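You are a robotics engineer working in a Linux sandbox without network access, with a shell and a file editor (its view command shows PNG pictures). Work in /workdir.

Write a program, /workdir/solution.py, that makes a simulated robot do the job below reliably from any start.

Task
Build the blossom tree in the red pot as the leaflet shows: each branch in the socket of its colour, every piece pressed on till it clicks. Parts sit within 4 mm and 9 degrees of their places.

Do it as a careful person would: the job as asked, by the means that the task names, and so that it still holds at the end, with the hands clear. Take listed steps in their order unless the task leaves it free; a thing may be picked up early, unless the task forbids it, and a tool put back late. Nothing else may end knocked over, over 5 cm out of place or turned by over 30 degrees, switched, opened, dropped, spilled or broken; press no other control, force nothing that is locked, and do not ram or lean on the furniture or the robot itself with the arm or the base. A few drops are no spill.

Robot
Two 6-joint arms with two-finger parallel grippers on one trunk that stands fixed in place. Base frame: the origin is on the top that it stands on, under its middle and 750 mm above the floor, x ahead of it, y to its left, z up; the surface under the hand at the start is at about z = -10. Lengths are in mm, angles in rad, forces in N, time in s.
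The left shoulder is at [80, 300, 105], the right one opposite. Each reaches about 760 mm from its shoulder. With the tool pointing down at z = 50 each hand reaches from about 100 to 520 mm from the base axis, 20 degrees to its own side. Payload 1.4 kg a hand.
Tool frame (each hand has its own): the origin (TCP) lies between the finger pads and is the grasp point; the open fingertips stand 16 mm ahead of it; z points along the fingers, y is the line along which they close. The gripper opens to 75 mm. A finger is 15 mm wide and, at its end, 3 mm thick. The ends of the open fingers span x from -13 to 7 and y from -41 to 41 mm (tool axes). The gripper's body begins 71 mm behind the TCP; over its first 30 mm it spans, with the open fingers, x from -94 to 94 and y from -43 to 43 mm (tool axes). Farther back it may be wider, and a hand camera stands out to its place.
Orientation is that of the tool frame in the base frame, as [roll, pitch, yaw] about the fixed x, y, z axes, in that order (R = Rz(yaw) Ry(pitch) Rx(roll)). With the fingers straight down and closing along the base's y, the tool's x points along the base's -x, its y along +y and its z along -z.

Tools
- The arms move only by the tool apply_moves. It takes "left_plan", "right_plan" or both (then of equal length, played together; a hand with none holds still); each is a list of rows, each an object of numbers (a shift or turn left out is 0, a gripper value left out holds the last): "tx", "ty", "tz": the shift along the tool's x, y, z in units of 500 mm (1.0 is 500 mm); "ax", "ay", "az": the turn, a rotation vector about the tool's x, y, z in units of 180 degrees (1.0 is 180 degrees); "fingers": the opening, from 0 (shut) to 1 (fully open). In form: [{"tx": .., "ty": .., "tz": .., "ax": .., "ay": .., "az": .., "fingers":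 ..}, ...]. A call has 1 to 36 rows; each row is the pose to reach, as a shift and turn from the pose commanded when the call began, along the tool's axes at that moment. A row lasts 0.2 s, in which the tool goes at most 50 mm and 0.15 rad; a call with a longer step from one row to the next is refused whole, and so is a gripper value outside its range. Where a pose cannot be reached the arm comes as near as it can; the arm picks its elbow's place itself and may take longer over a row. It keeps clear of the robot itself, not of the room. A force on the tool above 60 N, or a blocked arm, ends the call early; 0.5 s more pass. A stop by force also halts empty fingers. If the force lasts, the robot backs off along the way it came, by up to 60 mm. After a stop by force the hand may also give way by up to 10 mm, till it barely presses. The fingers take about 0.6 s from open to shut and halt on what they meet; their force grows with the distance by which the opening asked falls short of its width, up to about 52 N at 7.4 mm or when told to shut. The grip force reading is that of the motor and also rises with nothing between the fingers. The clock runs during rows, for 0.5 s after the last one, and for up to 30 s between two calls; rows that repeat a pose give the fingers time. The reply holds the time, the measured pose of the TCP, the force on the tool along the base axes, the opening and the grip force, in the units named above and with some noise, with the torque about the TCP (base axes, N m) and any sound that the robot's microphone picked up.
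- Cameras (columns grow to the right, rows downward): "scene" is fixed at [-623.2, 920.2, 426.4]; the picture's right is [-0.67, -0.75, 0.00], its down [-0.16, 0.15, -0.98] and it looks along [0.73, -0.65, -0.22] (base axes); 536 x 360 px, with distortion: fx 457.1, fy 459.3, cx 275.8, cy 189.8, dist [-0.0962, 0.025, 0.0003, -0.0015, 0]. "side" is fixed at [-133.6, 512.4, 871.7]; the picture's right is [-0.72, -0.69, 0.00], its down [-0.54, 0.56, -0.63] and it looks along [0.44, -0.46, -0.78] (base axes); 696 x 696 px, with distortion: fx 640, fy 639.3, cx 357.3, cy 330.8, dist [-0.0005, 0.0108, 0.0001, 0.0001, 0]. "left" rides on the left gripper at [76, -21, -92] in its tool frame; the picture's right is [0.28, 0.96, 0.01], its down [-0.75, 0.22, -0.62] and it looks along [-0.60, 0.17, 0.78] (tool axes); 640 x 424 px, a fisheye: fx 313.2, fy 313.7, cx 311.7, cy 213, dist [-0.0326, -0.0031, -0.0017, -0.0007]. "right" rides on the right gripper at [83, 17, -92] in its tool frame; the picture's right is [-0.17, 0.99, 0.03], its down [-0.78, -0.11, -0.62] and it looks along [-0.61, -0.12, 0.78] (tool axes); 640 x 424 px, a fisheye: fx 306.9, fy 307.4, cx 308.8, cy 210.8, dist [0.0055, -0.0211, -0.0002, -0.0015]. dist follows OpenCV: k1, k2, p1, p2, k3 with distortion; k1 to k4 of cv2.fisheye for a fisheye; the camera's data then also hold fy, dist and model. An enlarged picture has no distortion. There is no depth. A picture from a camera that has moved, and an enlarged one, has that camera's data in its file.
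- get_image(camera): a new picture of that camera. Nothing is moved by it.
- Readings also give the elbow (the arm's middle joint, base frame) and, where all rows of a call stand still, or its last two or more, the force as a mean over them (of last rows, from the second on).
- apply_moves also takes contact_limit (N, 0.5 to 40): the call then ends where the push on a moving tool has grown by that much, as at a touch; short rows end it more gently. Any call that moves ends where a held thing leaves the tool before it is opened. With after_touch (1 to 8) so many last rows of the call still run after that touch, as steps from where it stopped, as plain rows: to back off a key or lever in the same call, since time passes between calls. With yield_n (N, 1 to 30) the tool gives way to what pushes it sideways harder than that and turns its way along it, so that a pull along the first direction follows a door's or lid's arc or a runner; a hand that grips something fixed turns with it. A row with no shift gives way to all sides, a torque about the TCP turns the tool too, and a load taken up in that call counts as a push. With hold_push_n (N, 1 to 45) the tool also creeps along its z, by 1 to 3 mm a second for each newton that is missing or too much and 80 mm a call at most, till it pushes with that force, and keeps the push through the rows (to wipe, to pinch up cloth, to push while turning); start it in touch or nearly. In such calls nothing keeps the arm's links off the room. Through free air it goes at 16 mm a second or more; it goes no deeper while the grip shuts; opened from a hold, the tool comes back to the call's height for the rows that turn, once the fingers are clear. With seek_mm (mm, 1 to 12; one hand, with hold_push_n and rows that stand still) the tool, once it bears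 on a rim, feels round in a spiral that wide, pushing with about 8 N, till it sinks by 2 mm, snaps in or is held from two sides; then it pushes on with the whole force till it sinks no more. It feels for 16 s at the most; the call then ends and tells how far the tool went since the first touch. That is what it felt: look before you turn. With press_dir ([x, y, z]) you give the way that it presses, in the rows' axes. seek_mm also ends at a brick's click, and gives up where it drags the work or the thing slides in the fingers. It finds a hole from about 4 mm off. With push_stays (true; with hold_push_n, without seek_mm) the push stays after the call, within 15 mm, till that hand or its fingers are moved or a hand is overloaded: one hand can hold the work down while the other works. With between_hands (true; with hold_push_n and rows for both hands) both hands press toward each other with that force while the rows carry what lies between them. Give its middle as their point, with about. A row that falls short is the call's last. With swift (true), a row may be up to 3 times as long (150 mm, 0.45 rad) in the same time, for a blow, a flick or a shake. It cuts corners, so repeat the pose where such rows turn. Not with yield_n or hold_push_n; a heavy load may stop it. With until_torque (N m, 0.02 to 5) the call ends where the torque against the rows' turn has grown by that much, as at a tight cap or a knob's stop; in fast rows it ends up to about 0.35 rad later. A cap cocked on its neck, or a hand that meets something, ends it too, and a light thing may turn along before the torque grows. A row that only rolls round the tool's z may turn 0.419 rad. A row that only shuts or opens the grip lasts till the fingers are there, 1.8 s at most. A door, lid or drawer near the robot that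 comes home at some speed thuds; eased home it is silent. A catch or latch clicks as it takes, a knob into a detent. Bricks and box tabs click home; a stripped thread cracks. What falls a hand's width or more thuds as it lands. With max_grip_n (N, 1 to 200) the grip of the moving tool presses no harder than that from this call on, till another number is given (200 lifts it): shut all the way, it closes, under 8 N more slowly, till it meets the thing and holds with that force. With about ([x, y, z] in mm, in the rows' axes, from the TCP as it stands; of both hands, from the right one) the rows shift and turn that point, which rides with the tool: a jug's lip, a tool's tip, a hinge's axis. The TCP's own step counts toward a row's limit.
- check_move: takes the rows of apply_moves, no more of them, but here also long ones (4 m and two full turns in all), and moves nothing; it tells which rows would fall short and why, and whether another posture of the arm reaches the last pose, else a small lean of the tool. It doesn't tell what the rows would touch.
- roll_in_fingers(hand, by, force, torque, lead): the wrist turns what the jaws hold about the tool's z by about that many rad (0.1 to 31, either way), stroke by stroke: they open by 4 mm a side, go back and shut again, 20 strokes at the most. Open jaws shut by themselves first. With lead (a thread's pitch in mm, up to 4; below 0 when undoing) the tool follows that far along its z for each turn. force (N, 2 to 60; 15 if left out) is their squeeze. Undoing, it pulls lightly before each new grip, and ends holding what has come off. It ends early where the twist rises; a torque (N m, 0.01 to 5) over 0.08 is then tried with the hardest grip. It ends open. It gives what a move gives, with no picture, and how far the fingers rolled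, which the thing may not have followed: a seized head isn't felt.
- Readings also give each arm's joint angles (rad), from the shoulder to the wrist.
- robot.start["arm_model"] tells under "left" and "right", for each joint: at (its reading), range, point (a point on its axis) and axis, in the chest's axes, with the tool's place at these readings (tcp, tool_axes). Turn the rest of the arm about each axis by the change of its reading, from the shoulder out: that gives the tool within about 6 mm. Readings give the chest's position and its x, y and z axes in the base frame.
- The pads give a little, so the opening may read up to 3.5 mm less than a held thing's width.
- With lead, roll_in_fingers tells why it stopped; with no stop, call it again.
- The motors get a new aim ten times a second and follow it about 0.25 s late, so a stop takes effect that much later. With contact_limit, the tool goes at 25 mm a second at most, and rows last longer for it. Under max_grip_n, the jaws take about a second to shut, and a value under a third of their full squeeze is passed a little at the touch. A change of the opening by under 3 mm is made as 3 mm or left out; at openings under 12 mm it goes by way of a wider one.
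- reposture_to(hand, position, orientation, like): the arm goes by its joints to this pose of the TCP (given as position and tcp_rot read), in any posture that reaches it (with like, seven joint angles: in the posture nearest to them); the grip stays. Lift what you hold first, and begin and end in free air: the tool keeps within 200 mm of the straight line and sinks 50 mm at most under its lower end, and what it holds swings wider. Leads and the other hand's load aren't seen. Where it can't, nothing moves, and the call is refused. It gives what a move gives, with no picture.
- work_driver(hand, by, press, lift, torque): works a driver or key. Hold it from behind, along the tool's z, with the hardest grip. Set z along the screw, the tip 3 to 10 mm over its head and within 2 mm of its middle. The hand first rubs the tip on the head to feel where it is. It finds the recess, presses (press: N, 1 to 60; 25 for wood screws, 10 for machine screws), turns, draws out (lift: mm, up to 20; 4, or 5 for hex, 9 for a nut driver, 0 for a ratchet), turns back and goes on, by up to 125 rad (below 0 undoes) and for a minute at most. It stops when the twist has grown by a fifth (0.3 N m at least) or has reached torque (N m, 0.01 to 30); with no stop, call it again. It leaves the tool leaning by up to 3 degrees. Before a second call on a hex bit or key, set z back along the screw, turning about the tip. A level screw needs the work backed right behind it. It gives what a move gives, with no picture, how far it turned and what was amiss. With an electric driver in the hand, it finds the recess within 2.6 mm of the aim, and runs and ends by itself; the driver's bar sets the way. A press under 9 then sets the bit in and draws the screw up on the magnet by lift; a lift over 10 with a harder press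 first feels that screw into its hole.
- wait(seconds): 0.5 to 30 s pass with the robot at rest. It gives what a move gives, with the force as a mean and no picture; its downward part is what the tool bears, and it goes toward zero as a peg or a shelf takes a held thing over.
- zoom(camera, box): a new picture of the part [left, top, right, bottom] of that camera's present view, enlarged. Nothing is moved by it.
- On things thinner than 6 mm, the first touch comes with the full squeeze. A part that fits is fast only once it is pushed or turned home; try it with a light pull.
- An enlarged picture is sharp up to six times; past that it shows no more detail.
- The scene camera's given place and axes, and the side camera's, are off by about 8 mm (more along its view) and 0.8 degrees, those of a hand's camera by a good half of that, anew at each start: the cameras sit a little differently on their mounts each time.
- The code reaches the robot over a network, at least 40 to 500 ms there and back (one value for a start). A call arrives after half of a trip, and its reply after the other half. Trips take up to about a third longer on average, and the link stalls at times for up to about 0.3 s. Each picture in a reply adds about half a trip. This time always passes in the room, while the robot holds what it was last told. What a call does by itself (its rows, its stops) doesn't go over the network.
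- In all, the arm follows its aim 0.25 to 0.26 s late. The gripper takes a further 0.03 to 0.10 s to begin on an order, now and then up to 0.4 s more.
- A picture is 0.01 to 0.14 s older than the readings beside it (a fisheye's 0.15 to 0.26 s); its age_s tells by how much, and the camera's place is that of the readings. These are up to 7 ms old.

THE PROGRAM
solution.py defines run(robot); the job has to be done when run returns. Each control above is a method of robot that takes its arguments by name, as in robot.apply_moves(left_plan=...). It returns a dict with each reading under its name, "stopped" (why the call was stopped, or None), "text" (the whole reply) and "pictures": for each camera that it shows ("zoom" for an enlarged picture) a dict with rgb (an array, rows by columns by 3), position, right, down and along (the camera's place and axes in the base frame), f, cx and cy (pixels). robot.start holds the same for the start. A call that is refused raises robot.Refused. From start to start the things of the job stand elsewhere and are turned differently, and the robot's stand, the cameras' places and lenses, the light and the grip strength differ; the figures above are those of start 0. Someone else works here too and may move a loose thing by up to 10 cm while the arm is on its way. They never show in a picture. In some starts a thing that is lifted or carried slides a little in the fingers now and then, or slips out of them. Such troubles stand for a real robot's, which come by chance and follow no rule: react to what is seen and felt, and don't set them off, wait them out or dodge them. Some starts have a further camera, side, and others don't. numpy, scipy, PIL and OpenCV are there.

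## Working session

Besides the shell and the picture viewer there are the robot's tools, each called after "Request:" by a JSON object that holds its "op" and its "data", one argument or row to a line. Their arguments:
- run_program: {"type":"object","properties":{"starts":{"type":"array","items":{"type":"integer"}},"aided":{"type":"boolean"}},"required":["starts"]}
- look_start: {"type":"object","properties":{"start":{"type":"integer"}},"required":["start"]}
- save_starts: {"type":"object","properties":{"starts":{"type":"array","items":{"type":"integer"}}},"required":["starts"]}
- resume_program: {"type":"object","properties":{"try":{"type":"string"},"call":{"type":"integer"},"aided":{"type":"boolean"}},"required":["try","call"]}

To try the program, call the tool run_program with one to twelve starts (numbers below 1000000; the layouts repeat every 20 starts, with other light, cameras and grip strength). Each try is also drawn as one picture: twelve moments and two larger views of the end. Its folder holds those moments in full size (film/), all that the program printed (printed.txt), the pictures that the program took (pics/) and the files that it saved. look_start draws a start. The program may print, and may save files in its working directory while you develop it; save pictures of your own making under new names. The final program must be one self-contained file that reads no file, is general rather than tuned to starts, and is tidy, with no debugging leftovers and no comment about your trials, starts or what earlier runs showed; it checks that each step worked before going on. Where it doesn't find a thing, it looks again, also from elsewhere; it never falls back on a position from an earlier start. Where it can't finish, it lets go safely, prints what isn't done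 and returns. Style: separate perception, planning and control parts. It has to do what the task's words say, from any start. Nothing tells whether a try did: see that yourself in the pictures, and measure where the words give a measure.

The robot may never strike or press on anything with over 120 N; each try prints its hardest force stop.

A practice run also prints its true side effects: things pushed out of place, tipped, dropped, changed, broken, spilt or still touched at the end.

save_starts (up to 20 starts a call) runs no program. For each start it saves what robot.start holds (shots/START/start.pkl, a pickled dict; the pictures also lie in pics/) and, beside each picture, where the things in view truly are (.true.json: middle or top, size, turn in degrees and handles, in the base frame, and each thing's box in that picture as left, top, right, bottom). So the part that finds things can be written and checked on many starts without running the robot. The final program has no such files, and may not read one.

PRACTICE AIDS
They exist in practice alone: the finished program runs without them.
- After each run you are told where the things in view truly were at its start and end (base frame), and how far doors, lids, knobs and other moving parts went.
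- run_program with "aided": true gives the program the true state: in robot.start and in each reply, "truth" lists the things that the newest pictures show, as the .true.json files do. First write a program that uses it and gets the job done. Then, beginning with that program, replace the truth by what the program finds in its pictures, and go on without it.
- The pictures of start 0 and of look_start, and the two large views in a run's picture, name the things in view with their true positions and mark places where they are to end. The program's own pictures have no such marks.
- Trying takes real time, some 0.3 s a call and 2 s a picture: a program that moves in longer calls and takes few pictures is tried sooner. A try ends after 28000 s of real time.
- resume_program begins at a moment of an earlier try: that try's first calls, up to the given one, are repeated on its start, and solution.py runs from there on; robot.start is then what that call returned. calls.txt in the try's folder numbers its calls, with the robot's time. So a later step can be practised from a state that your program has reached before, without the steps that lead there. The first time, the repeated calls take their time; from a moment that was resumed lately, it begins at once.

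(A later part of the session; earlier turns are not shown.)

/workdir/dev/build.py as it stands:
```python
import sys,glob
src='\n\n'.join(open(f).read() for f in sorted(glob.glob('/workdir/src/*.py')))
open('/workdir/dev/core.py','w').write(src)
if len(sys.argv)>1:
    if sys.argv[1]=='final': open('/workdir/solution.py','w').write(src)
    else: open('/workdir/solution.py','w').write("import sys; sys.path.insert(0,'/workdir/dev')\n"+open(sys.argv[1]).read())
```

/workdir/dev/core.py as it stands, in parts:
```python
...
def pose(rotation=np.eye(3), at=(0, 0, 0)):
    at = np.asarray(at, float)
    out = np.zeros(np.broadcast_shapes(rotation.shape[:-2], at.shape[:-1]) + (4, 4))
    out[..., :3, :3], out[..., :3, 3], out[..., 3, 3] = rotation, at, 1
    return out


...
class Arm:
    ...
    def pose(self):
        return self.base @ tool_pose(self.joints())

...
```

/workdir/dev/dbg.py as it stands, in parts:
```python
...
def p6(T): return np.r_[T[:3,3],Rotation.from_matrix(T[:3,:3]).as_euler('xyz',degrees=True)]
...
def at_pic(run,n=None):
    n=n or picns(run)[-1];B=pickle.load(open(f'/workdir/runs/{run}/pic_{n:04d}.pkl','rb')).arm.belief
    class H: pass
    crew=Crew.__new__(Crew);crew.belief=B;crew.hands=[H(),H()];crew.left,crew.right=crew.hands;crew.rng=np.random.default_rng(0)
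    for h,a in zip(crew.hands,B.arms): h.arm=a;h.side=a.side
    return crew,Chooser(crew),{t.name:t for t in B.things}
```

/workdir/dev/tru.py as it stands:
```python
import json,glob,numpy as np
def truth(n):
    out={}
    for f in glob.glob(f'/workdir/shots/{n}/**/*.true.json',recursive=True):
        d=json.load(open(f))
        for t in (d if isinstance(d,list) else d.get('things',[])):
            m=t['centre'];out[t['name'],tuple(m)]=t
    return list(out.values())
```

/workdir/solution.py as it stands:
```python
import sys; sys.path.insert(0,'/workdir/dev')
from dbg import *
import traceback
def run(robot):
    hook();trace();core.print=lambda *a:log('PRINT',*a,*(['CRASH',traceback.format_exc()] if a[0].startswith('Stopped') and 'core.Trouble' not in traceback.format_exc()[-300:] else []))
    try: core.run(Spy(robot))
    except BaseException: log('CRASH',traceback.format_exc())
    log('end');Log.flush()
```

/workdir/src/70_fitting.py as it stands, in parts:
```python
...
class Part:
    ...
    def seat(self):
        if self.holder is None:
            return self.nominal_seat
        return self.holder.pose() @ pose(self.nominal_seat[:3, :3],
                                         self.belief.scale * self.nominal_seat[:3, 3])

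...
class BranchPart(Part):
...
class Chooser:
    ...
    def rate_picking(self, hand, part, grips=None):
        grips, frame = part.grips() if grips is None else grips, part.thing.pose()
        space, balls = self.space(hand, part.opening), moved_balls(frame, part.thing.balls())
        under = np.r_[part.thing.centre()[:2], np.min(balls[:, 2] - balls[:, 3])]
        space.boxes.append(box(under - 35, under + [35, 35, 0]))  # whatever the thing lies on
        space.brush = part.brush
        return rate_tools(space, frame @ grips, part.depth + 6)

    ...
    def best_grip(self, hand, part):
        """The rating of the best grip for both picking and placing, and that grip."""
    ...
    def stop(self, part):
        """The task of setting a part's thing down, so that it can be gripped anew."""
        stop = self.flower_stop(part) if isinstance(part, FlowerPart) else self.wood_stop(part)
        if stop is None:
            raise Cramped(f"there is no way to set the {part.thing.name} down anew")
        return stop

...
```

```bash
cd /workdir; sed -n 296,342p src/70_fitting.py; cd dev; cat > q.py <<'E'
from dbg import *
crew,ch,th=at_pic('059_start2201',217)
p=BranchPart('green',th['green branch'],th['trunk'])
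print(p6(p.thing.pose()))
for b in (0,3,6):
    p.brush=b;t=time.time()
    print(b,[round(float(ch.rate_picking(h,p).max()),4) for h in crew.hands],[round(float(ch.best_grip(h,p)[0]),4) for h in crew.hands])
    try:
        s=ch.stop(p);print(p6(s.seat()),s.rest,[round(float(ch.best_grip(h,s)[0]),4) for h in crew.hands])
    except Trouble as e: print(type(e),e)
    print(time.time()-t)
E
python3 q.py
```

```text
    def wood_stop(self, part):
        """The task of putting wood back in its rack, or else of laying it down more handily."""
        thing, best = part.thing, (0.0, None)
        rack, carrier = (thing.taken_from + [thing.pose()])[0], self.crew.carrier(thing)
        places = self.bare_places(part, thing.shape.size / 2)[:12:4]
        stops = [part.elsewhere(place) for place in thing.taken_from[:1]]
        yaws = yaw_of(rack) + np.array([0, 45, -45, 90, -90, 135, -135, 180]) * DEG
        stops += [part.elsewhere(upright(place, yaw), rest)
                  for rest in part.rests for yaw in yaws for place in places]
        for hand in [carrier] if carrier else self.crew.hands:
            grips = inverse(thing.local)[None] if carrier else part.elsewhere(rack).grips()
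            picking = np.ones(1) if carrier else self.rate_picking(hand, part, grips)
            grips, picking = grips[picking > 0], picking[picking > 0]
            for stop in stops if len(grips) else ():
                rating = np.max(picking * self.rate_placing(hand, stop, grips) * stop.worth(grips))
                best = max(best, (rating, stop), key=first)
                if rating > 0.05:
                    return stop
        return best[1]

    def stop(self, part):
        """The task of setting a part's thing down, so that it can be gripped anew."""
        stop = self.flower_stop(part) if isinstance(part, FlowerPart) else self.wood_stop(part)
        if stop is None:
            raise Cramped(f"there is no way to set the {part.thing.name} down anew")
        return stop

    def turn_seat(self, hand, part):
        """Turns a round part's seat to suit the hand that holds its thing; gives the rating."""
        turned = upright((0, 0, 0), np.array(part.turns) * DEG)
        grips = turned @ inverse(part.thing.local)
        bends = norm(hand.arm.joints_for(part.seat() @ grips)[:, 4:], axis=1)
        ratings = self.rate_placing(hand, part, grips) * (1 - 0.1 * np.nan_to_num(bends))
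        part.nominal_seat = part.nominal_seat @ turned[ratings.argmax()]
        return ratings.max()

    def can_place(self, hand, part):
        """Whether a thing can be brought onto its seat as it is held.

        The more grips have proved bad, the more of a brush against the tree is put up with.
        """
        space = self.crew.space(hand, ignore=[part.thing, *self.belief.arms])
        joints = hand.arm.joints_for(np.array([part.tool_at(0), part.tool_at(part.depth + 9)]))
        return (part.worth(inverse(part.thing.local))
                and all(space.clearance(joints) > [-2.5 * len(part.bad_grips), 0]))

    def presses(self, part):
[347.53 156.26   9.51 -46.98  15.89 -89.24]
0 [0.0411, 0.0] [0.0, 0.0]
[ 380.   -100.     -2.7     0.      0.     -4.12] [ 0.28 -0.05 -0.96] [0.0285, 0.0]
11.721540451049805
3 [0.4693, 0.1261] [0.0, 0.0]
[ 380.   -100.     -2.7     0.      0.   -139.12] [ 0.3  -0.37 -0.88] [0.061, 0.0041]
10.84313154220581
6 [0.9137, 0.3776] [0.0, 0.0]
[400.   -60.    -2.7    0.     0.   -94.12] [ 0.3  -0.37 -0.88] [0.0658, 0.0148]
10.257402658462524
```

```bash
cd /workdir/dev; (timeout 570 python3 mock.py 25 > /tmp/m25.txt 2>&1 &) ; timeout 570 python3 mock.py 31 > /tmp/m31.txt 2>&1; sleep 20; tail -n 3 /tmp/m25.txt /tmp/m31.txt | cut -c1-250; cat rs.py e7.py e8.py e6.py; ls ../runs/059_start2201 | grep ck_
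```

```text
==> /tmp/m25.txt <==

==> /tmp/m31.txt <==
31 turn-24 lllllrrrlllrrrrllrr 187s robot 966s
"""rs.py RUN:ck:n[:code] ... -> resume.json, prints the calls"""
import sys,json,re
out=[]
for a in sys.argv[1:]:
    run,ck,n,*code=a.split(':',3)
    l=next(l for l in open(f'/workdir/runs/{run}/log.txt') if f'CHECKPOINT {ck} ' in l)
    c,t=re.match(r'\[(\d+) (\d+)s',l).groups();out.append(dict(run=run,ck=ck,n=int(n),time=int(t),code=''.join(code)));print(run,'call',c,'time',t)
json.dump(out,open('/workdir/dev/resume.json','w'))
from dbg import *
def run(robot):
    hook();trace();core.print=lambda *a:log('PRINT',*a)
    import json
    key=min(json.load(open('/workdir/dev/resume.json')),key=lambda k:abs(k['time']-robot.start['time']))
    try:
        b=load(key['run'],key['ck'],robot)['b'];log('RESUME',key)
        wood={}
        for p in b.todo:
            if isinstance(p,FlowerPart) and 'anchors' not in vars(p):
                T=next(t for t in b.belief.things if t.name=='trunk')
                p.anchors=[BranchPart(t.name.split()[0],t,T) for t in b.belief.things if 'branch' in t.name]
        exec(key.get('code',''),globals(),locals())
        for k in range(key['n']): b.mount(b.todo[0]);b.todo.pop(0)
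    except BaseException: log('CRASH',__import__('traceback').format_exc())
    log('end');Log.flush()
from dbg import *
import e6,re,json
def run(robot):
    n=re.findall(r'start(\d+)',os.getcwd()+' '+os.path.realpath('.'))
    log('cwd',os.getcwd())
    plan=json.load(open('/workdir/dev/inject.json'));key=str(n[0]) if n else None
    if not n:
        for k in plan:
            s=pickle.load(open(f'/workdir/shots/{k}/start.pkl','rb'))
            if abs(s['pictures']['left']['f']-robot.start['pictures']['left']['f'])<1e-6: key=k
    if key in plan:
        k,share=plan[key];st={'armed':False,'done':False};br,fo,bu=Fitter.bring,Hand.follow,Builder.build
        def bring(s,h,p):
            st['armed']=h if not st['done'] and 19-len(st['b'].todo)==k else None
            return br(s,h,p)
        def follow(s,path,*a,**kw):
            if st['armed'] is s:
                st['armed']=None;st['done']=True;path=np.array(path);d=np.r_[0,np.cumsum(norm(np.diff(path,axis=0),axis=1))];t=share*d[-1]
                mid=np.array([np.interp(t,d,path[:,i]) for i in range(6)]);fo(s,[*path[d<t],mid]);log('INJECT',p6(s.arm.pose()))
                s.play([s.aim],45);s.play([s.aim]*3);s.emptied=True;raise Trouble('the held thing left the tool (injected)')
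            return fo(s,path,*a,**kw)
        def build(s):
            st['b']=s
            for _ in range(k+1): s.mount(s.todo[0]);s.todo.pop(0)
        Fitter.bring,Hand.follow,Builder.build=bring,follow,build
    e6.run(robot)
from dbg import *
import traceback
def run(robot):
    hook();trace();core.print=lambda *a:log('PRINT',*a,*(['CRASH',traceback.format_exc()] if a[0].startswith('Stopped') and 'core.Trouble' not in traceback.format_exc()[-300:] else []))
    try: core.run(Spy(robot))
    except BaseException: log('CRASH',traceback.format_exc())
    log('end');Log.flush()
ck_0.pkl
ck_1.pkl
ck_2.pkl
ck_3.pkl
```

```bash
cd /workdir/dev; sleep 30; tail -n 3 /tmp/m25.txt | cut -c1-250; grep -n "def spot_flowers" -A48 ../src/30_perception.py; grep -n "POT_\|def pot_shape" -A0 ../src/20_kit.py; grep -n "def pot_shape" -A22 ../src/20_kit.py
```

```text
639:def spot_flowers(belief, pictures, area, cell=2.0, count=14):
640-    """Patches like a flower's head that no known thing explains: score, kind and middle."""
641-    heights = belief.table + belief.scale * (BOARD_HEIGHT + FLOWER_HEAD - np.array([0, 7, 14]))
642-    grids, per_mm = flat_grid(area, cell) + heights[:, None, None, None] * Z, belief.scale / cell
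643-    total, seen = np.zeros((len(PETALS), *grids.shape[:3])), np.full(grids.shape[:3], 0.3)
644-    for picture in pictures:
645-        picture.arm.read(picture.reading, picture.opening)
646-        free = cv2.erode(np.float32(paint(belief, picture)[0] < 0), np.ones((5, 5)), borderValue=0)
647-        camera = picture.arm.camera()
648-        for level, grid in enumerate(grids):
649-            pixels = picture.project(carry(inverse(camera), grid))
650-            weight = ((disc_mean(sample(free, pixels), 15 * per_mm) > 0.9)
651-                      * unit(camera[:3, 3] - grid)[..., 2] ** 2)
652-            total[:, level] += weight * flower_scores(sample(picture.rgb, pixels), per_mm)
653-            seen[level] += weight
654-    seen[1:] *= 1.08  # most flowers stand upright on the board
655-    spots = []
656-    for kind, scores in zip(PETALS, total / seen):
657-        for _ in range(count):
658-            peak = np.unravel_index(scores.argmax(), scores.shape)
659-            spots.append((scores[peak], kind, grids[peak]))
660-            scores[:, norm((grids[0] - grids[peak])[..., :2], axis=2) < 24] = 0
661-    return spots
163:POT_HEIGHT, POT_FOOT, POT_LEAST_WEIGHT = 44.4, (49.25, 66.6), 7.2
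--
166:def pot_shape():
--
169:              ("plain", oval([(59.8, 82.9, -6.6), (*POT_FOOT, -POT_HEIGHT)])),
--
174:    return Shape(solids, boxes=[box((-62, -84, -POT_HEIGHT), (62, 84, 1))], probes=probes)
166:def pot_shape():
167-    """The origin is on top of the socket; the front, with the yellow mark, faces along -x."""
168-    solids = [("red", oval([(62, 83.6, -1.2), (62.9, 84.74, -2.55), (62.3, 84.6, -7.8)])),
169-              ("plain", oval([(59.8, 82.9, -6.6), (*POT_FOOT, -POT_HEIGHT)])),
170-              ("dark", block([(10.4, 12.3, -3.8), (10.4, 12.3, -0.4), (10, 11.9, 0)]))]
171-    probes = [(p, "red", 1.0) for p in oval([(57, 79, 0)], 24)]
172-    probes += [(p, "red", -0.7) for p in oval([(71, 93, 0)], 24)]
173-    probes += [(p, "red", -0.4) for p in oval([(38, 58, 0), (20, 30, 0)], 12)]
174-    return Shape(solids, boxes=[box((-62, -84, -POT_HEIGHT), (62, 84, 1))], probes=probes)
175-
176-
177-# Rings of five petals: distance and height of a petal's middle, half its length, its slope, and
178-# the turn of the ring.
179-PETAL_RINGS = [(8.63, 14.36, 8.0, 0.5, 0.0), (6.94, 17.1, 8.47, 0.7, 36 * DEG)]
180-PETALS = {"blossom": ("petal", 6.9), "sprig": ("leaf", 4.0)}  # material and half width
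181-FLOWER_STEM = [(4.44, 0), (4.78, 6.7), (7.1, 11.6)]
182-FLOWER_HEAD, FLOWER_WIDTH, BOARD_HEIGHT = 18.0, 27.8, 10.0
183-FLOWER_RESTS = (0, 56, 90, 180)  # the leans at which a flower can lie, in degrees
184-
185-
186-def flower_shape(kind, pinch=X, ratio=1.0):
187-    """The origin is under the middle of the stem.  A grip squashes it to a ratio along a line."""
188-    material, width = PETALS[kind]
```

```bash
cd /workdir; cat src/50_control.py; sed -n 30,150p src/40_planning.py
```

```text
# ======================================================================================
# Control: moving the soft arms, gripping, pressing and taking pictures
# ======================================================================================


class Trouble(Exception):
    """A step did not work out; it may be tried again."""


class BadGrip(Trouble):
    """A thing has to be gripped anew."""


class Cramped(Trouble):
    """There is no room for the fingers round a thing."""


def frame_of(axes, at):
    return pose(Rotation.from_matrix(np.array(axes, float).T).as_matrix(), at)


def camera_frame(data):
    return frame_of([data["right"], data["down"], data["along"]], data["position"])


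def rows_needed(start, end):
    step = inverse(start) @ end
    return max(norm(step[:3, 3]) / 40, norm(turn_vector(step)) / 0.13)


class Hand:
    """Drives one arm by joint aims, which it sends as tool poses."""

    def __init__(self, robot, belief, side):
        self.robot, self.side, self.reply = robot, side, robot.start
        self.belief, self.emptied = belief, False
        self.from_base = pose(at=-SHOULDERS[side])
        self.lens = robot.get_image(camera=side)["pictures"][side]
        self.mount = inverse(self.measured()) @ self.from_base @ camera_frame(self.lens)
        self.aim = joints_for(self.measured())
        self.arm = Arm(belief, side, self.mount, self.aim)
        belief.arms.append(self.arm)
        self.swing = self.aim[0]  # of the first link, beyond the backlash
        self.drag, self.bias = np.zeros((2, 6))  # the way that friction acts; the rest of the lag
        self.friction = JOINT_FRICTION

    def call(self, control, **arguments):
        """Uses one of the robot's controls, and listens for a click meanwhile."""
        reply = getattr(self.robot, control)(**arguments)
        self.belief.clicks += bool(re.search("snap|click", str(reply.get("heard"))))
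        return reply

    def value(self, name):
        return np.array(self.reply[f"{self.side}_{name}"], float)

    def measured(self):
        rotation = Rotation.from_euler("xyz", self.value("tcp_rot")).as_matrix()
        return self.from_base @ pose(rotation, self.value("position"))

    def reading_of(self, tool):
        joints = joints_for(tool)
        self.swing = np.clip(self.swing, joints[0] - SWING_BACKLASH, joints[0] + SWING_BACKLASH)
        return np.r_[self.swing, joints[1:]]

    def sync(self):
        self.arm.read(self.reading_of(self.measured()), float(self.value("opening")))

    def play(self, aims, opening=None, **options):
        """Runs through joint aims, one for each row."""
        steps = [self.aim]
        for aim in aims:
            if not np.isfinite(aim).all():
                raise Trouble("a pose is out of reach")
            count = int(rows_needed(tool_pose(steps[-1]), tool_pose(aim)) / 1.1) + 1
            steps += list(np.linspace(steps[-1], aim, count + 1)[1:])
        for begin in range(1, len(steps), 36):
            self.send(np.array(steps[begin:begin + 36]), opening, options)

    def rows(self, aims):
        steps = inverse(tool_pose(self.aim)) @ tool_pose(aims)
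        return [dict(zip(("tx", "ty", "tz", "ax", "ay", "az"), map(float, row)))
                for row in np.c_[steps[:, :3, 3] / 500, turn_vector(steps) / np.pi]]

    def can_aim_at(self, joints):
        rows = self.rows(np.linspace(self.aim, self.arm.reading_for(joints), 4)[1:])
        return "row 3" not in self.call("check_move", **{f"{self.side}_plan": rows})["text"]

    def apply(self, aims, opening=None, **options):
        rows = self.rows(aims)
        if opening is not None:
            rows[0]["fingers"] = float(np.clip(opening / FULL_OPENING, 0, 1))
        try:
            self.reply = self.call("apply_moves", **{f"{self.side}_plan": rows}, **options)
        except self.robot.Refused as refusal:
            raise Trouble(f"a move was refused: {refusal}") from None
        self.aim = aims[-1]
        self.emptied |= "left the tool" in str(self.reply["stopped"])
        self.sync()

    def send(self, aims, opening, options):
        self.apply(aims, opening, **options)
        stopped = self.reply["stopped"]
        short = "".join(str(text) for key, text in self.reply.items() if "out of reach" in key)
        if not stopped and not short:
            return
        if not self.take_aim_anew() and not stopped:
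            # The arm still aims near the row that fell short, and may be pressing on something.
            self.aim = aims[int(re.findall(r"\d+", f"{short} 0")[0]) - 1]
            self.apply(np.linspace(self.aim, joints_for(self.measured()), 8)[1:])
            self.take_aim_anew()
        if stopped or rows_needed(self.measured(), tool_pose(aims[-1])) > 0.6:
            raise Trouble(stopped or "the arm fell short")

    def take_aim_anew(self):
        """Makes the commanded pose a known one again, after a move that did not run as told."""
        self.aim = joints_for(self.measured())
        try:
            self.reply = self.call("reposture_to", hand=self.side,
                                   position=self.value("position").tolist(),
                                   orientation=self.value("tcp_rot").tolist())
        except self.robot.Refused:
            return False
        self.sync()
        return True

    def follow(self, path, opening=None, pace=1.0):
        """Goes along true joint postures and slows down at each of them."""
        corners, aims = [self.aim] + [self.arm.reading_for(joints) for joints in path[1:]], []
        for start, end in zip(corners, corners[1:]):
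            tools = tool_pose(np.linspace(start, end, 9))
            length = sum(rows_needed(a, b) for a, b in zip(tools, tools[1:])) / pace
            count = np.arange(int(1.1 * length) + 3)
            speeds = np.minimum(np.minimum(count, count[::-1]) + 1, 3)
            aims += list(start + np.outer(np.cumsum(speeds) / speeds.sum(), end - start))
        self.play(aims + 2 * aims[-1:], opening)
        self.drag = np.clip(self.drag + (corners[-1] - corners[-2]) / JOINT_FRICTION, -1, 1)
        lag = self.aim - self.arm.reading - self.drag * self.friction
        self.bias = 0.4 * self.bias + 0.6 * lag

    def creep(self, tools, opening=None, free=True):
        """Goes through true tool poses, aiming past each by the lag that friction causes.

        It stops short of the joints' limits.  A move that ends in free air also teaches the lag.
        """
        arm, aims, last = self.arm, [], self.arm.reading
        for joints in arm.joints_for(tools):
            if arm.room(joints) < min(0.02, arm.room(arm.joints())):
                break
            wanted = arm.reading_for(joints)
            self.drag = np.clip(self.drag + np.nan_to_num(wanted - last) / (0.12 * DEG), -1, 1)
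            aims.append(wanted + self.bias + self.drag * self.friction)
            last = wanted
        self.play(aims + aims[-1:], opening)
        if free:
            lag = last - arm.reading
            lag /= max(1, norm(lag) / (0.7 * DEG))
            self.bias, self.friction = self.bias + 0.3 * lag, self.friction + 0.04 * lag * self.drag

    def line(self, goal, step=6.0, **options):
        """Goes straight to a true tool pose, by a step for each row and slower at the end."""
        start = self.arm.pose()
        count = int(40 * rows_needed(start, goal) / step + 0.5) + 1
        self.creep(between(start, goal, 1 - np.linspace(1, 0, count + 1)[1:] ** 1.5), **options)

    def feel_down(self, start, goal, radius, pivot, wobble=0.0):
        """Sinks from one tool pose to another in a widening spiral, wobbling about a point."""
        shares = np.linspace(0, 1, 28)
        spiral = (0.2 + 0.8 * shares[:, None]) * np.tile(ring(7), (4, 1))
        stirs = pose(turn(wobble * spiral), pivot + radius * spiral) @ pose(at=-pivot)
        self.creep(np.array([*(stirs @ between(start, goal, shares)), goal]), free=False)

    def settle(self, goal, point, within=0.8):
        """Homes in on a true tool pose, till a point of the tool is plumb with its place."""
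        for _ in range(4):
            miss = carry(goal, point) - carry(self.arm.pose(), point)
            if norm(miss[:2]) < within and abs(miss[2]) < 2:
                break
            self.line(goal)

    def grip(self, opening, force=200):
        self.emptied = False
        self.play([self.aim], opening, max_grip_n=force)

    def holds(self):
        return self.arm.opening > 3 and not self.emptied

    def press(self, point, forces, give, stir):
        """Pushes down at a point, harder and harder till there is a click.

        The push leans round in a narrow cone, which frees a peg that jams in its socket.  It ends
        early where the work yields by more than a given way under one of the forces.
        """
        arm, rest, last, clicks = self.arm, self.aim, 0.0, self.belief.clicks
        per_newton = np.array([strain(arm, arm.joints(), point, axis) for axis in (X, Y, Z)])
        cone = stir * np.sin(np.linspace(0, np.pi, 12))[:, None] * np.tile(ring(6), (2, 1)) - Z
        for force in forces:
            pushes = np.vstack([np.outer(np.linspace(last, force, 4)[1:], -Z), force * cone])
            before, allowed, last = arm.pose(), give if last else 8.0, force
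            self.play(rest + pushes @ per_newton)
            if self.belief.clicks > clicks or norm((arm.pose() - before)[:3, 3]) > allowed:
                break
        if last:
            self.play(rest + np.outer(np.linspace(last, 0, 7)[1:], -Z) @ per_newton)

    @contextmanager
    def bearing_on(self, point, force):
        """Keeps a steady push down at a point meanwhile."""
        past = strain(self.arm, self.arm.joints(), point, -force * Z)
        ramp = self.aim + np.outer(np.linspace(0, 1, 9), past)
        self.play(ramp[1:])
        try:
            yield
        finally:
            self.play(ramp[-2::-1])

    def picture(self, target, size):
        """An enlarged picture of a ball around a target."""
        height, width = np.shape(self.lens["rgb"])[:2]
        seen = carry(inverse(self.arm.camera()), target)
        angle = np.arctan2(norm(seen[:2]), seen[2])
        middle = [self.lens["cx"], self.lens["cy"]] + self.lens["f"] * angle * unit(seen[:2])
        half = np.full(2, np.clip(self.lens["f"] * size / 2 / norm(seen), 50, 0.45 * height))
        middle = np.clip(middle, half, [width, height] - half)
        corners = [float(v) for v in np.r_[middle - half, middle + half]]
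        data = self.call("zoom", camera=self.side, box=corners)["pictures"]["zoom"]
        reading = self.reading_of(self.from_base @ camera_frame(data) @ inverse(self.mount))
        return Picture(data, self.arm, reading, self.arm.opening)

    def wide_picture(self):
        return self.picture(carry(self.arm.pose(), 200 * Z), 1000.0)
    hand = hand_balls(arm.opening, arm.mount[:3, 3])
    own, others = (np.concatenate(arm_balls(*pair, hand[hand[:, 3] > 10])[2:], -2)
                   for pair in ((arm, postures), (other, aims)))
    return np.array([ball_gaps(balls, others.reshape(-1, 4)).min() > 32 for balls in own], bool)


class Space:
    """What one arm, with what it holds, has to keep clear of at this moment.

    A wary space counts gaps the less, the farther from the fingertips they are, as a grip that is
    slightly askew shifts those parts the most.  It may let the fingers brush things by some depth.
    """

    def __init__(self, belief, arm, opening=None, ignore=(), wary=False):
        self.arm, self.table, self.boxes, self.clumps = arm, belief.table, list(belief.fixtures), []
        self.hand = hand_balls(arm.opening if opening is None else opening, arm.mount[:3, 3])
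        for thing in belief.things:
            if thing in ignore:
                continue
            balls, frame = thing.balls(), thing.pose()
            self.boxes += [(frame @ pose(at=belief.scale * middle[:3, 3]), belief.scale * half)
                           for middle, half in thing.shape.boxes]
            if thing.holder is arm:
                self.hand = np.vstack([self.hand, moved_balls(thing.local, balls)])
            elif len(balls):
                self.clumps.append(moved_balls(frame, balls))
        self.opaque, self.wary, self.brush = list(self.clumps), wary, 0.0
        if len(belief.pegs):
            self.clumps.append(board_balls(belief.pegs))
        for other in belief.arms:
            if other is not arm and other not in ignore:
                hand = hand_balls(other.opening, other.mount[:3, 3])
                body = arm_balls(other, other.joints(), hand)
                self.opaque += body
                self.clumps += [balls + [0, 0, 0, 20] for balls in body]
        middles = [clump[:, :3].mean(0) for clump in self.clumps]
        self.bounds = [(m, (norm(c[:, :3] - m, axis=1) + c[:, 3]).max())
                       for m, c in zip(middles, self.clumps)]

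    def gaps(self, balls):
        """The clearance of each ball."""
        centres, radii = balls[:, :3], balls[:, 3]
        gaps = np.minimum(centres[:, 2] - self.table - radii, FAR)
        for middle, half in self.boxes:
            beyond = abs(carry(inverse(middle), centres)) - half
            gaps = np.minimum(gaps, norm(np.maximum(beyond, 0), axis=1) - radii)
        for clump, (middle, radius) in zip(self.clumps, self.bounds):
            near = cdist(centres, [middle])[:, 0] - radii - radius < gaps
            if near.any():
                gaps[near] = np.minimum(gaps[near], ball_gaps(balls[near], clump))
        return gaps

    def room(self, points):
        return self.gaps(balls_at(points, 0))

    def leeway(self, joints):
        """How far each posture keeps the arm from itself; negative too near a joint's limit."""
        foot, upper, *_, hand = arm_balls(self.arm, joints, self.hand)
        own = [ball_gaps(b, h).min() - 8 for h, b in zip(hand, np.concatenate([foot, upper], 1))]
        return np.where(self.arm.room(joints) > JOINT_MARGIN / 2,
                        np.minimum(own, unfolded(joints - self.arm.offset)), -FAR)

    def gap(self, joints):
        """The least gap between the arm and its surroundings in each posture."""
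        moving = np.concatenate(arm_balls(self.arm, joints, self.hand)[1:], 1)
        gaps = self.gaps(moving.reshape(-1, 4)).reshape(moving.shape[:2])
        if self.wary:
            levers = np.maximum(1, norm(self.hand[:, :3], axis=1) / 45)
            gaps[:, -len(levers):] = gaps[:, -len(levers):] / levers + self.brush * (levers == 1)
        return gaps.min(1)

    def clearance(self, joints):
        joints = np.atleast_2d(joints)
        return np.where(self.leeway(joints) > 0, self.gap(joints), -FAR)

    def in_sight(self, eye, target, spare):
        """Whether nothing stands between an eye and the surroundings of a target."""
        near = target + spare * unit(eye - target)
        ray = ball_row([*near, 4], [*eye, 1], 30)
        return all(ball_gaps(ray, clump).min() > 0 for clump in self.opaque)


def plan_path(space, start, goal, gap, rng, rounds):
    """Joint postures from start to goal that keep a gap, or as much of it as the ends allow."""
    arm, ends = space.arm, np.array([start, goal])
    end_gaps = space.gap(ends) - 0.7
    if space.clearance(goal)[0] < -3:
        return None

    def free_part(a, b):
        way = np.linspace(a, b, int(norm(b - a) / 0.02) + 2)
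        for begin in range(0, len(way), 16):
            part = way[begin:begin + 16]
            away = cdist(part, ends)
            need = np.minimum(gap, (end_gaps + 2.5 * gap * away).min(1))
            blocked = (space.gap(part) < need) | ((space.leeway(part) < 0) & (away[:, 0] > 0.15))
            if blocked.any():
                return way[max(0, begin + blocked.argmax() - 3)], False
        return b, True

    def grow(tree, target):
        branch = min(tree, key=lambda path: norm(path[-1] - target))
        reached, whole = free_part(branch[-1], target)
        tree.append(branch + [reached])
        return whole

    trees, joined = ([[start]], [[goal]]), False
    if free_part(start, goal)[1]:
        return [start, goal]
    for tree, above in zip(trees, arm.joints_for(raised(arm.base @ tool_pose(ends), 2 * gap))):
        if arm.room(above) > 0:
            grow(tree, above)
    for attempt in range(rounds):
        one, other = trees[attempt % 2], trees[1 - attempt % 2]
        joined = grow(other, one[-1][-1])
        if joined:
            break
        sampled = start + rng.uniform(-0.1, 1.1) * (goal - start) + rng.normal(0, 0.25, 6)
        grow(other, sampled - rng.uniform(0, 0.5) * np.array([0, 0.5, 1, 0, 0, 0]))
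    if not joined:
        return None
```

```bash
cd /workdir/dev; cat /tmp/m25.txt | tail -n 3 | cut -c1-300; pgrep -fa mock; cat mock.py | head -60
```

```text
25 turn-14 lllllrrrrrlrrrrrrrr 250s robot 974s
from dbg import *
from tru import truth
import sys,io,contextlib,traceback
def job(n):
    st=world(n);crew=st['crew'];B=crew.belief;rng=np.random.default_rng(n);ev=[];t0=time.time();rows=[0]
    B.things=[t for t in B.things if t.name not in PETALS];B.pegs=np.zeros((0,3))
    for t in B.things: t.taken_from=[];t.turn_known=False
    def send(s,aims,opening,options):
        s.aim=aims[-1];op=s.arm.opening;rows[0]+=len(aims)+4
        if opening is not None: op=opening if opening or 'max_grip_n' not in options else b.todo[0].width
        s.arm.read(s.aim-s.bias-s.drag*s.friction,op)
    Hand.holds=lambda s:True;Hand.send=send;Hand.picture=lambda *a:None;Hand.can_aim_at=lambda *a:True;Hand.press=lambda s,p,f,*a:setattr(B,"clicks",B.clicks+(bool(f) and f[0]>1 and not (os.environ.get("HARD") and f[0]==4)));B.clicks=0
    core.observe=lambda B,p,o:{x:.9 for x in o}
    def loc(B,p,t,g,*a,**k): t.move_to(g[rng.integers(min(6,len(g)))]);return .9
    core.locate=loc
    class C(Crew):
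        def __new__(c,r): return crew
    core.Crew=C;b=Builder(None);core.Crew=Crew
    b.survey.find_wood=lambda:(st['pot'],st['trunk'],st['br'])
    T=truth(n-20);P=[np.array(t['centre']) for t in T if t['name'].split()[-1] in PETALS]
    from scipy.spatial import Delaunay
    lo,hi=np.min(P,0)-12,np.max(P,0)+12
    for k in range(100000):
        if len(P)==14: break
        p=rng.uniform(lo,hi)
        if norm((P-p)[:,:2],axis=1).min()>46 and norm(p[:2]-[60,-300])>115: P.append(p)
    def ff(fl):
        for f,i in zip(fl,rng.permutation(14)): f.stand(upright(P[i]),BOARD_HEIGHT)
        B.pegs=np.array([f.pose()[:3,3] for f in fl])
        if os.environ.get('TOP'):
            f=fl[rng.integers(14)];f.local=raised(f.local@pose(about(Z,rng.uniform(0,7))@about(Y,int(os.environ['TOP'])*DEG)),{56:3.7,180:22}[int(os.environ['TOP'])]);f.turn_known=True
    b.survey.find_flowers=lambda f:ff(f) or []
    fc=crew.face
    def face(*a,**k):
        r=fc(*a,**k)
        if not r:
            ev.append('')
            if 0:
                h,t,d=a;sp=crew.space(h);V=lambda d,**k:len(list(__import__('itertools').islice(viewpoints(sp,t,d,14,rng,**k),50)))
                ev.append(f'({V(d)},{V(d,spare=130)},{V((280,380))},{V((280,380),spare=130)})')
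        return r
    crew.face=face
    pp=core.plan_path;from collections import Counter;cnt=Counter()
    def plan_path(sp,a,b,gap,*r):
        p=pp(sp,a,b,gap,*r)
        if p: cnt[gap,len(p)>2]+=1
        return p
    core.plan_path=plan_path
    sd=b.fitter.choose_press
    def choose_press(p):
        R=sd(p);r=R[1:]
        if p.anchors: ev.append(f'({r[0].side[0]}{r[2].name[0].upper() if r[2] else "-"}{min(9,b.chooser.steadying(r[0],r[1],p)[0]*10):.0f})')
        return R
    b.fitter.choose_press=choose_press
    bf=b.chooser.best_flower
    def best_flower(h,p):
        r=bf(h,p)
        if os.environ.get('V') and (r[0]<.2 or not p.holder): ev.append(f'<{len(h)}{"s" if not p.holder else ""} {r[0]:.2g}>')
        return r
    b.chooser.best_flower=best_flower
```

```bash
cd /workdir/dev; python3 build.py e6.py; mkdir -p src_060; cp ../src/*.py src_060/; rm -f ../runs/04[3-6]_*/ov_*.jpg ../runs/04[3-6]_*/pic_*.pkl; df -h /workdir | tail -1
```

```text
/dev/vda        252G   29G   53G  36% /
```

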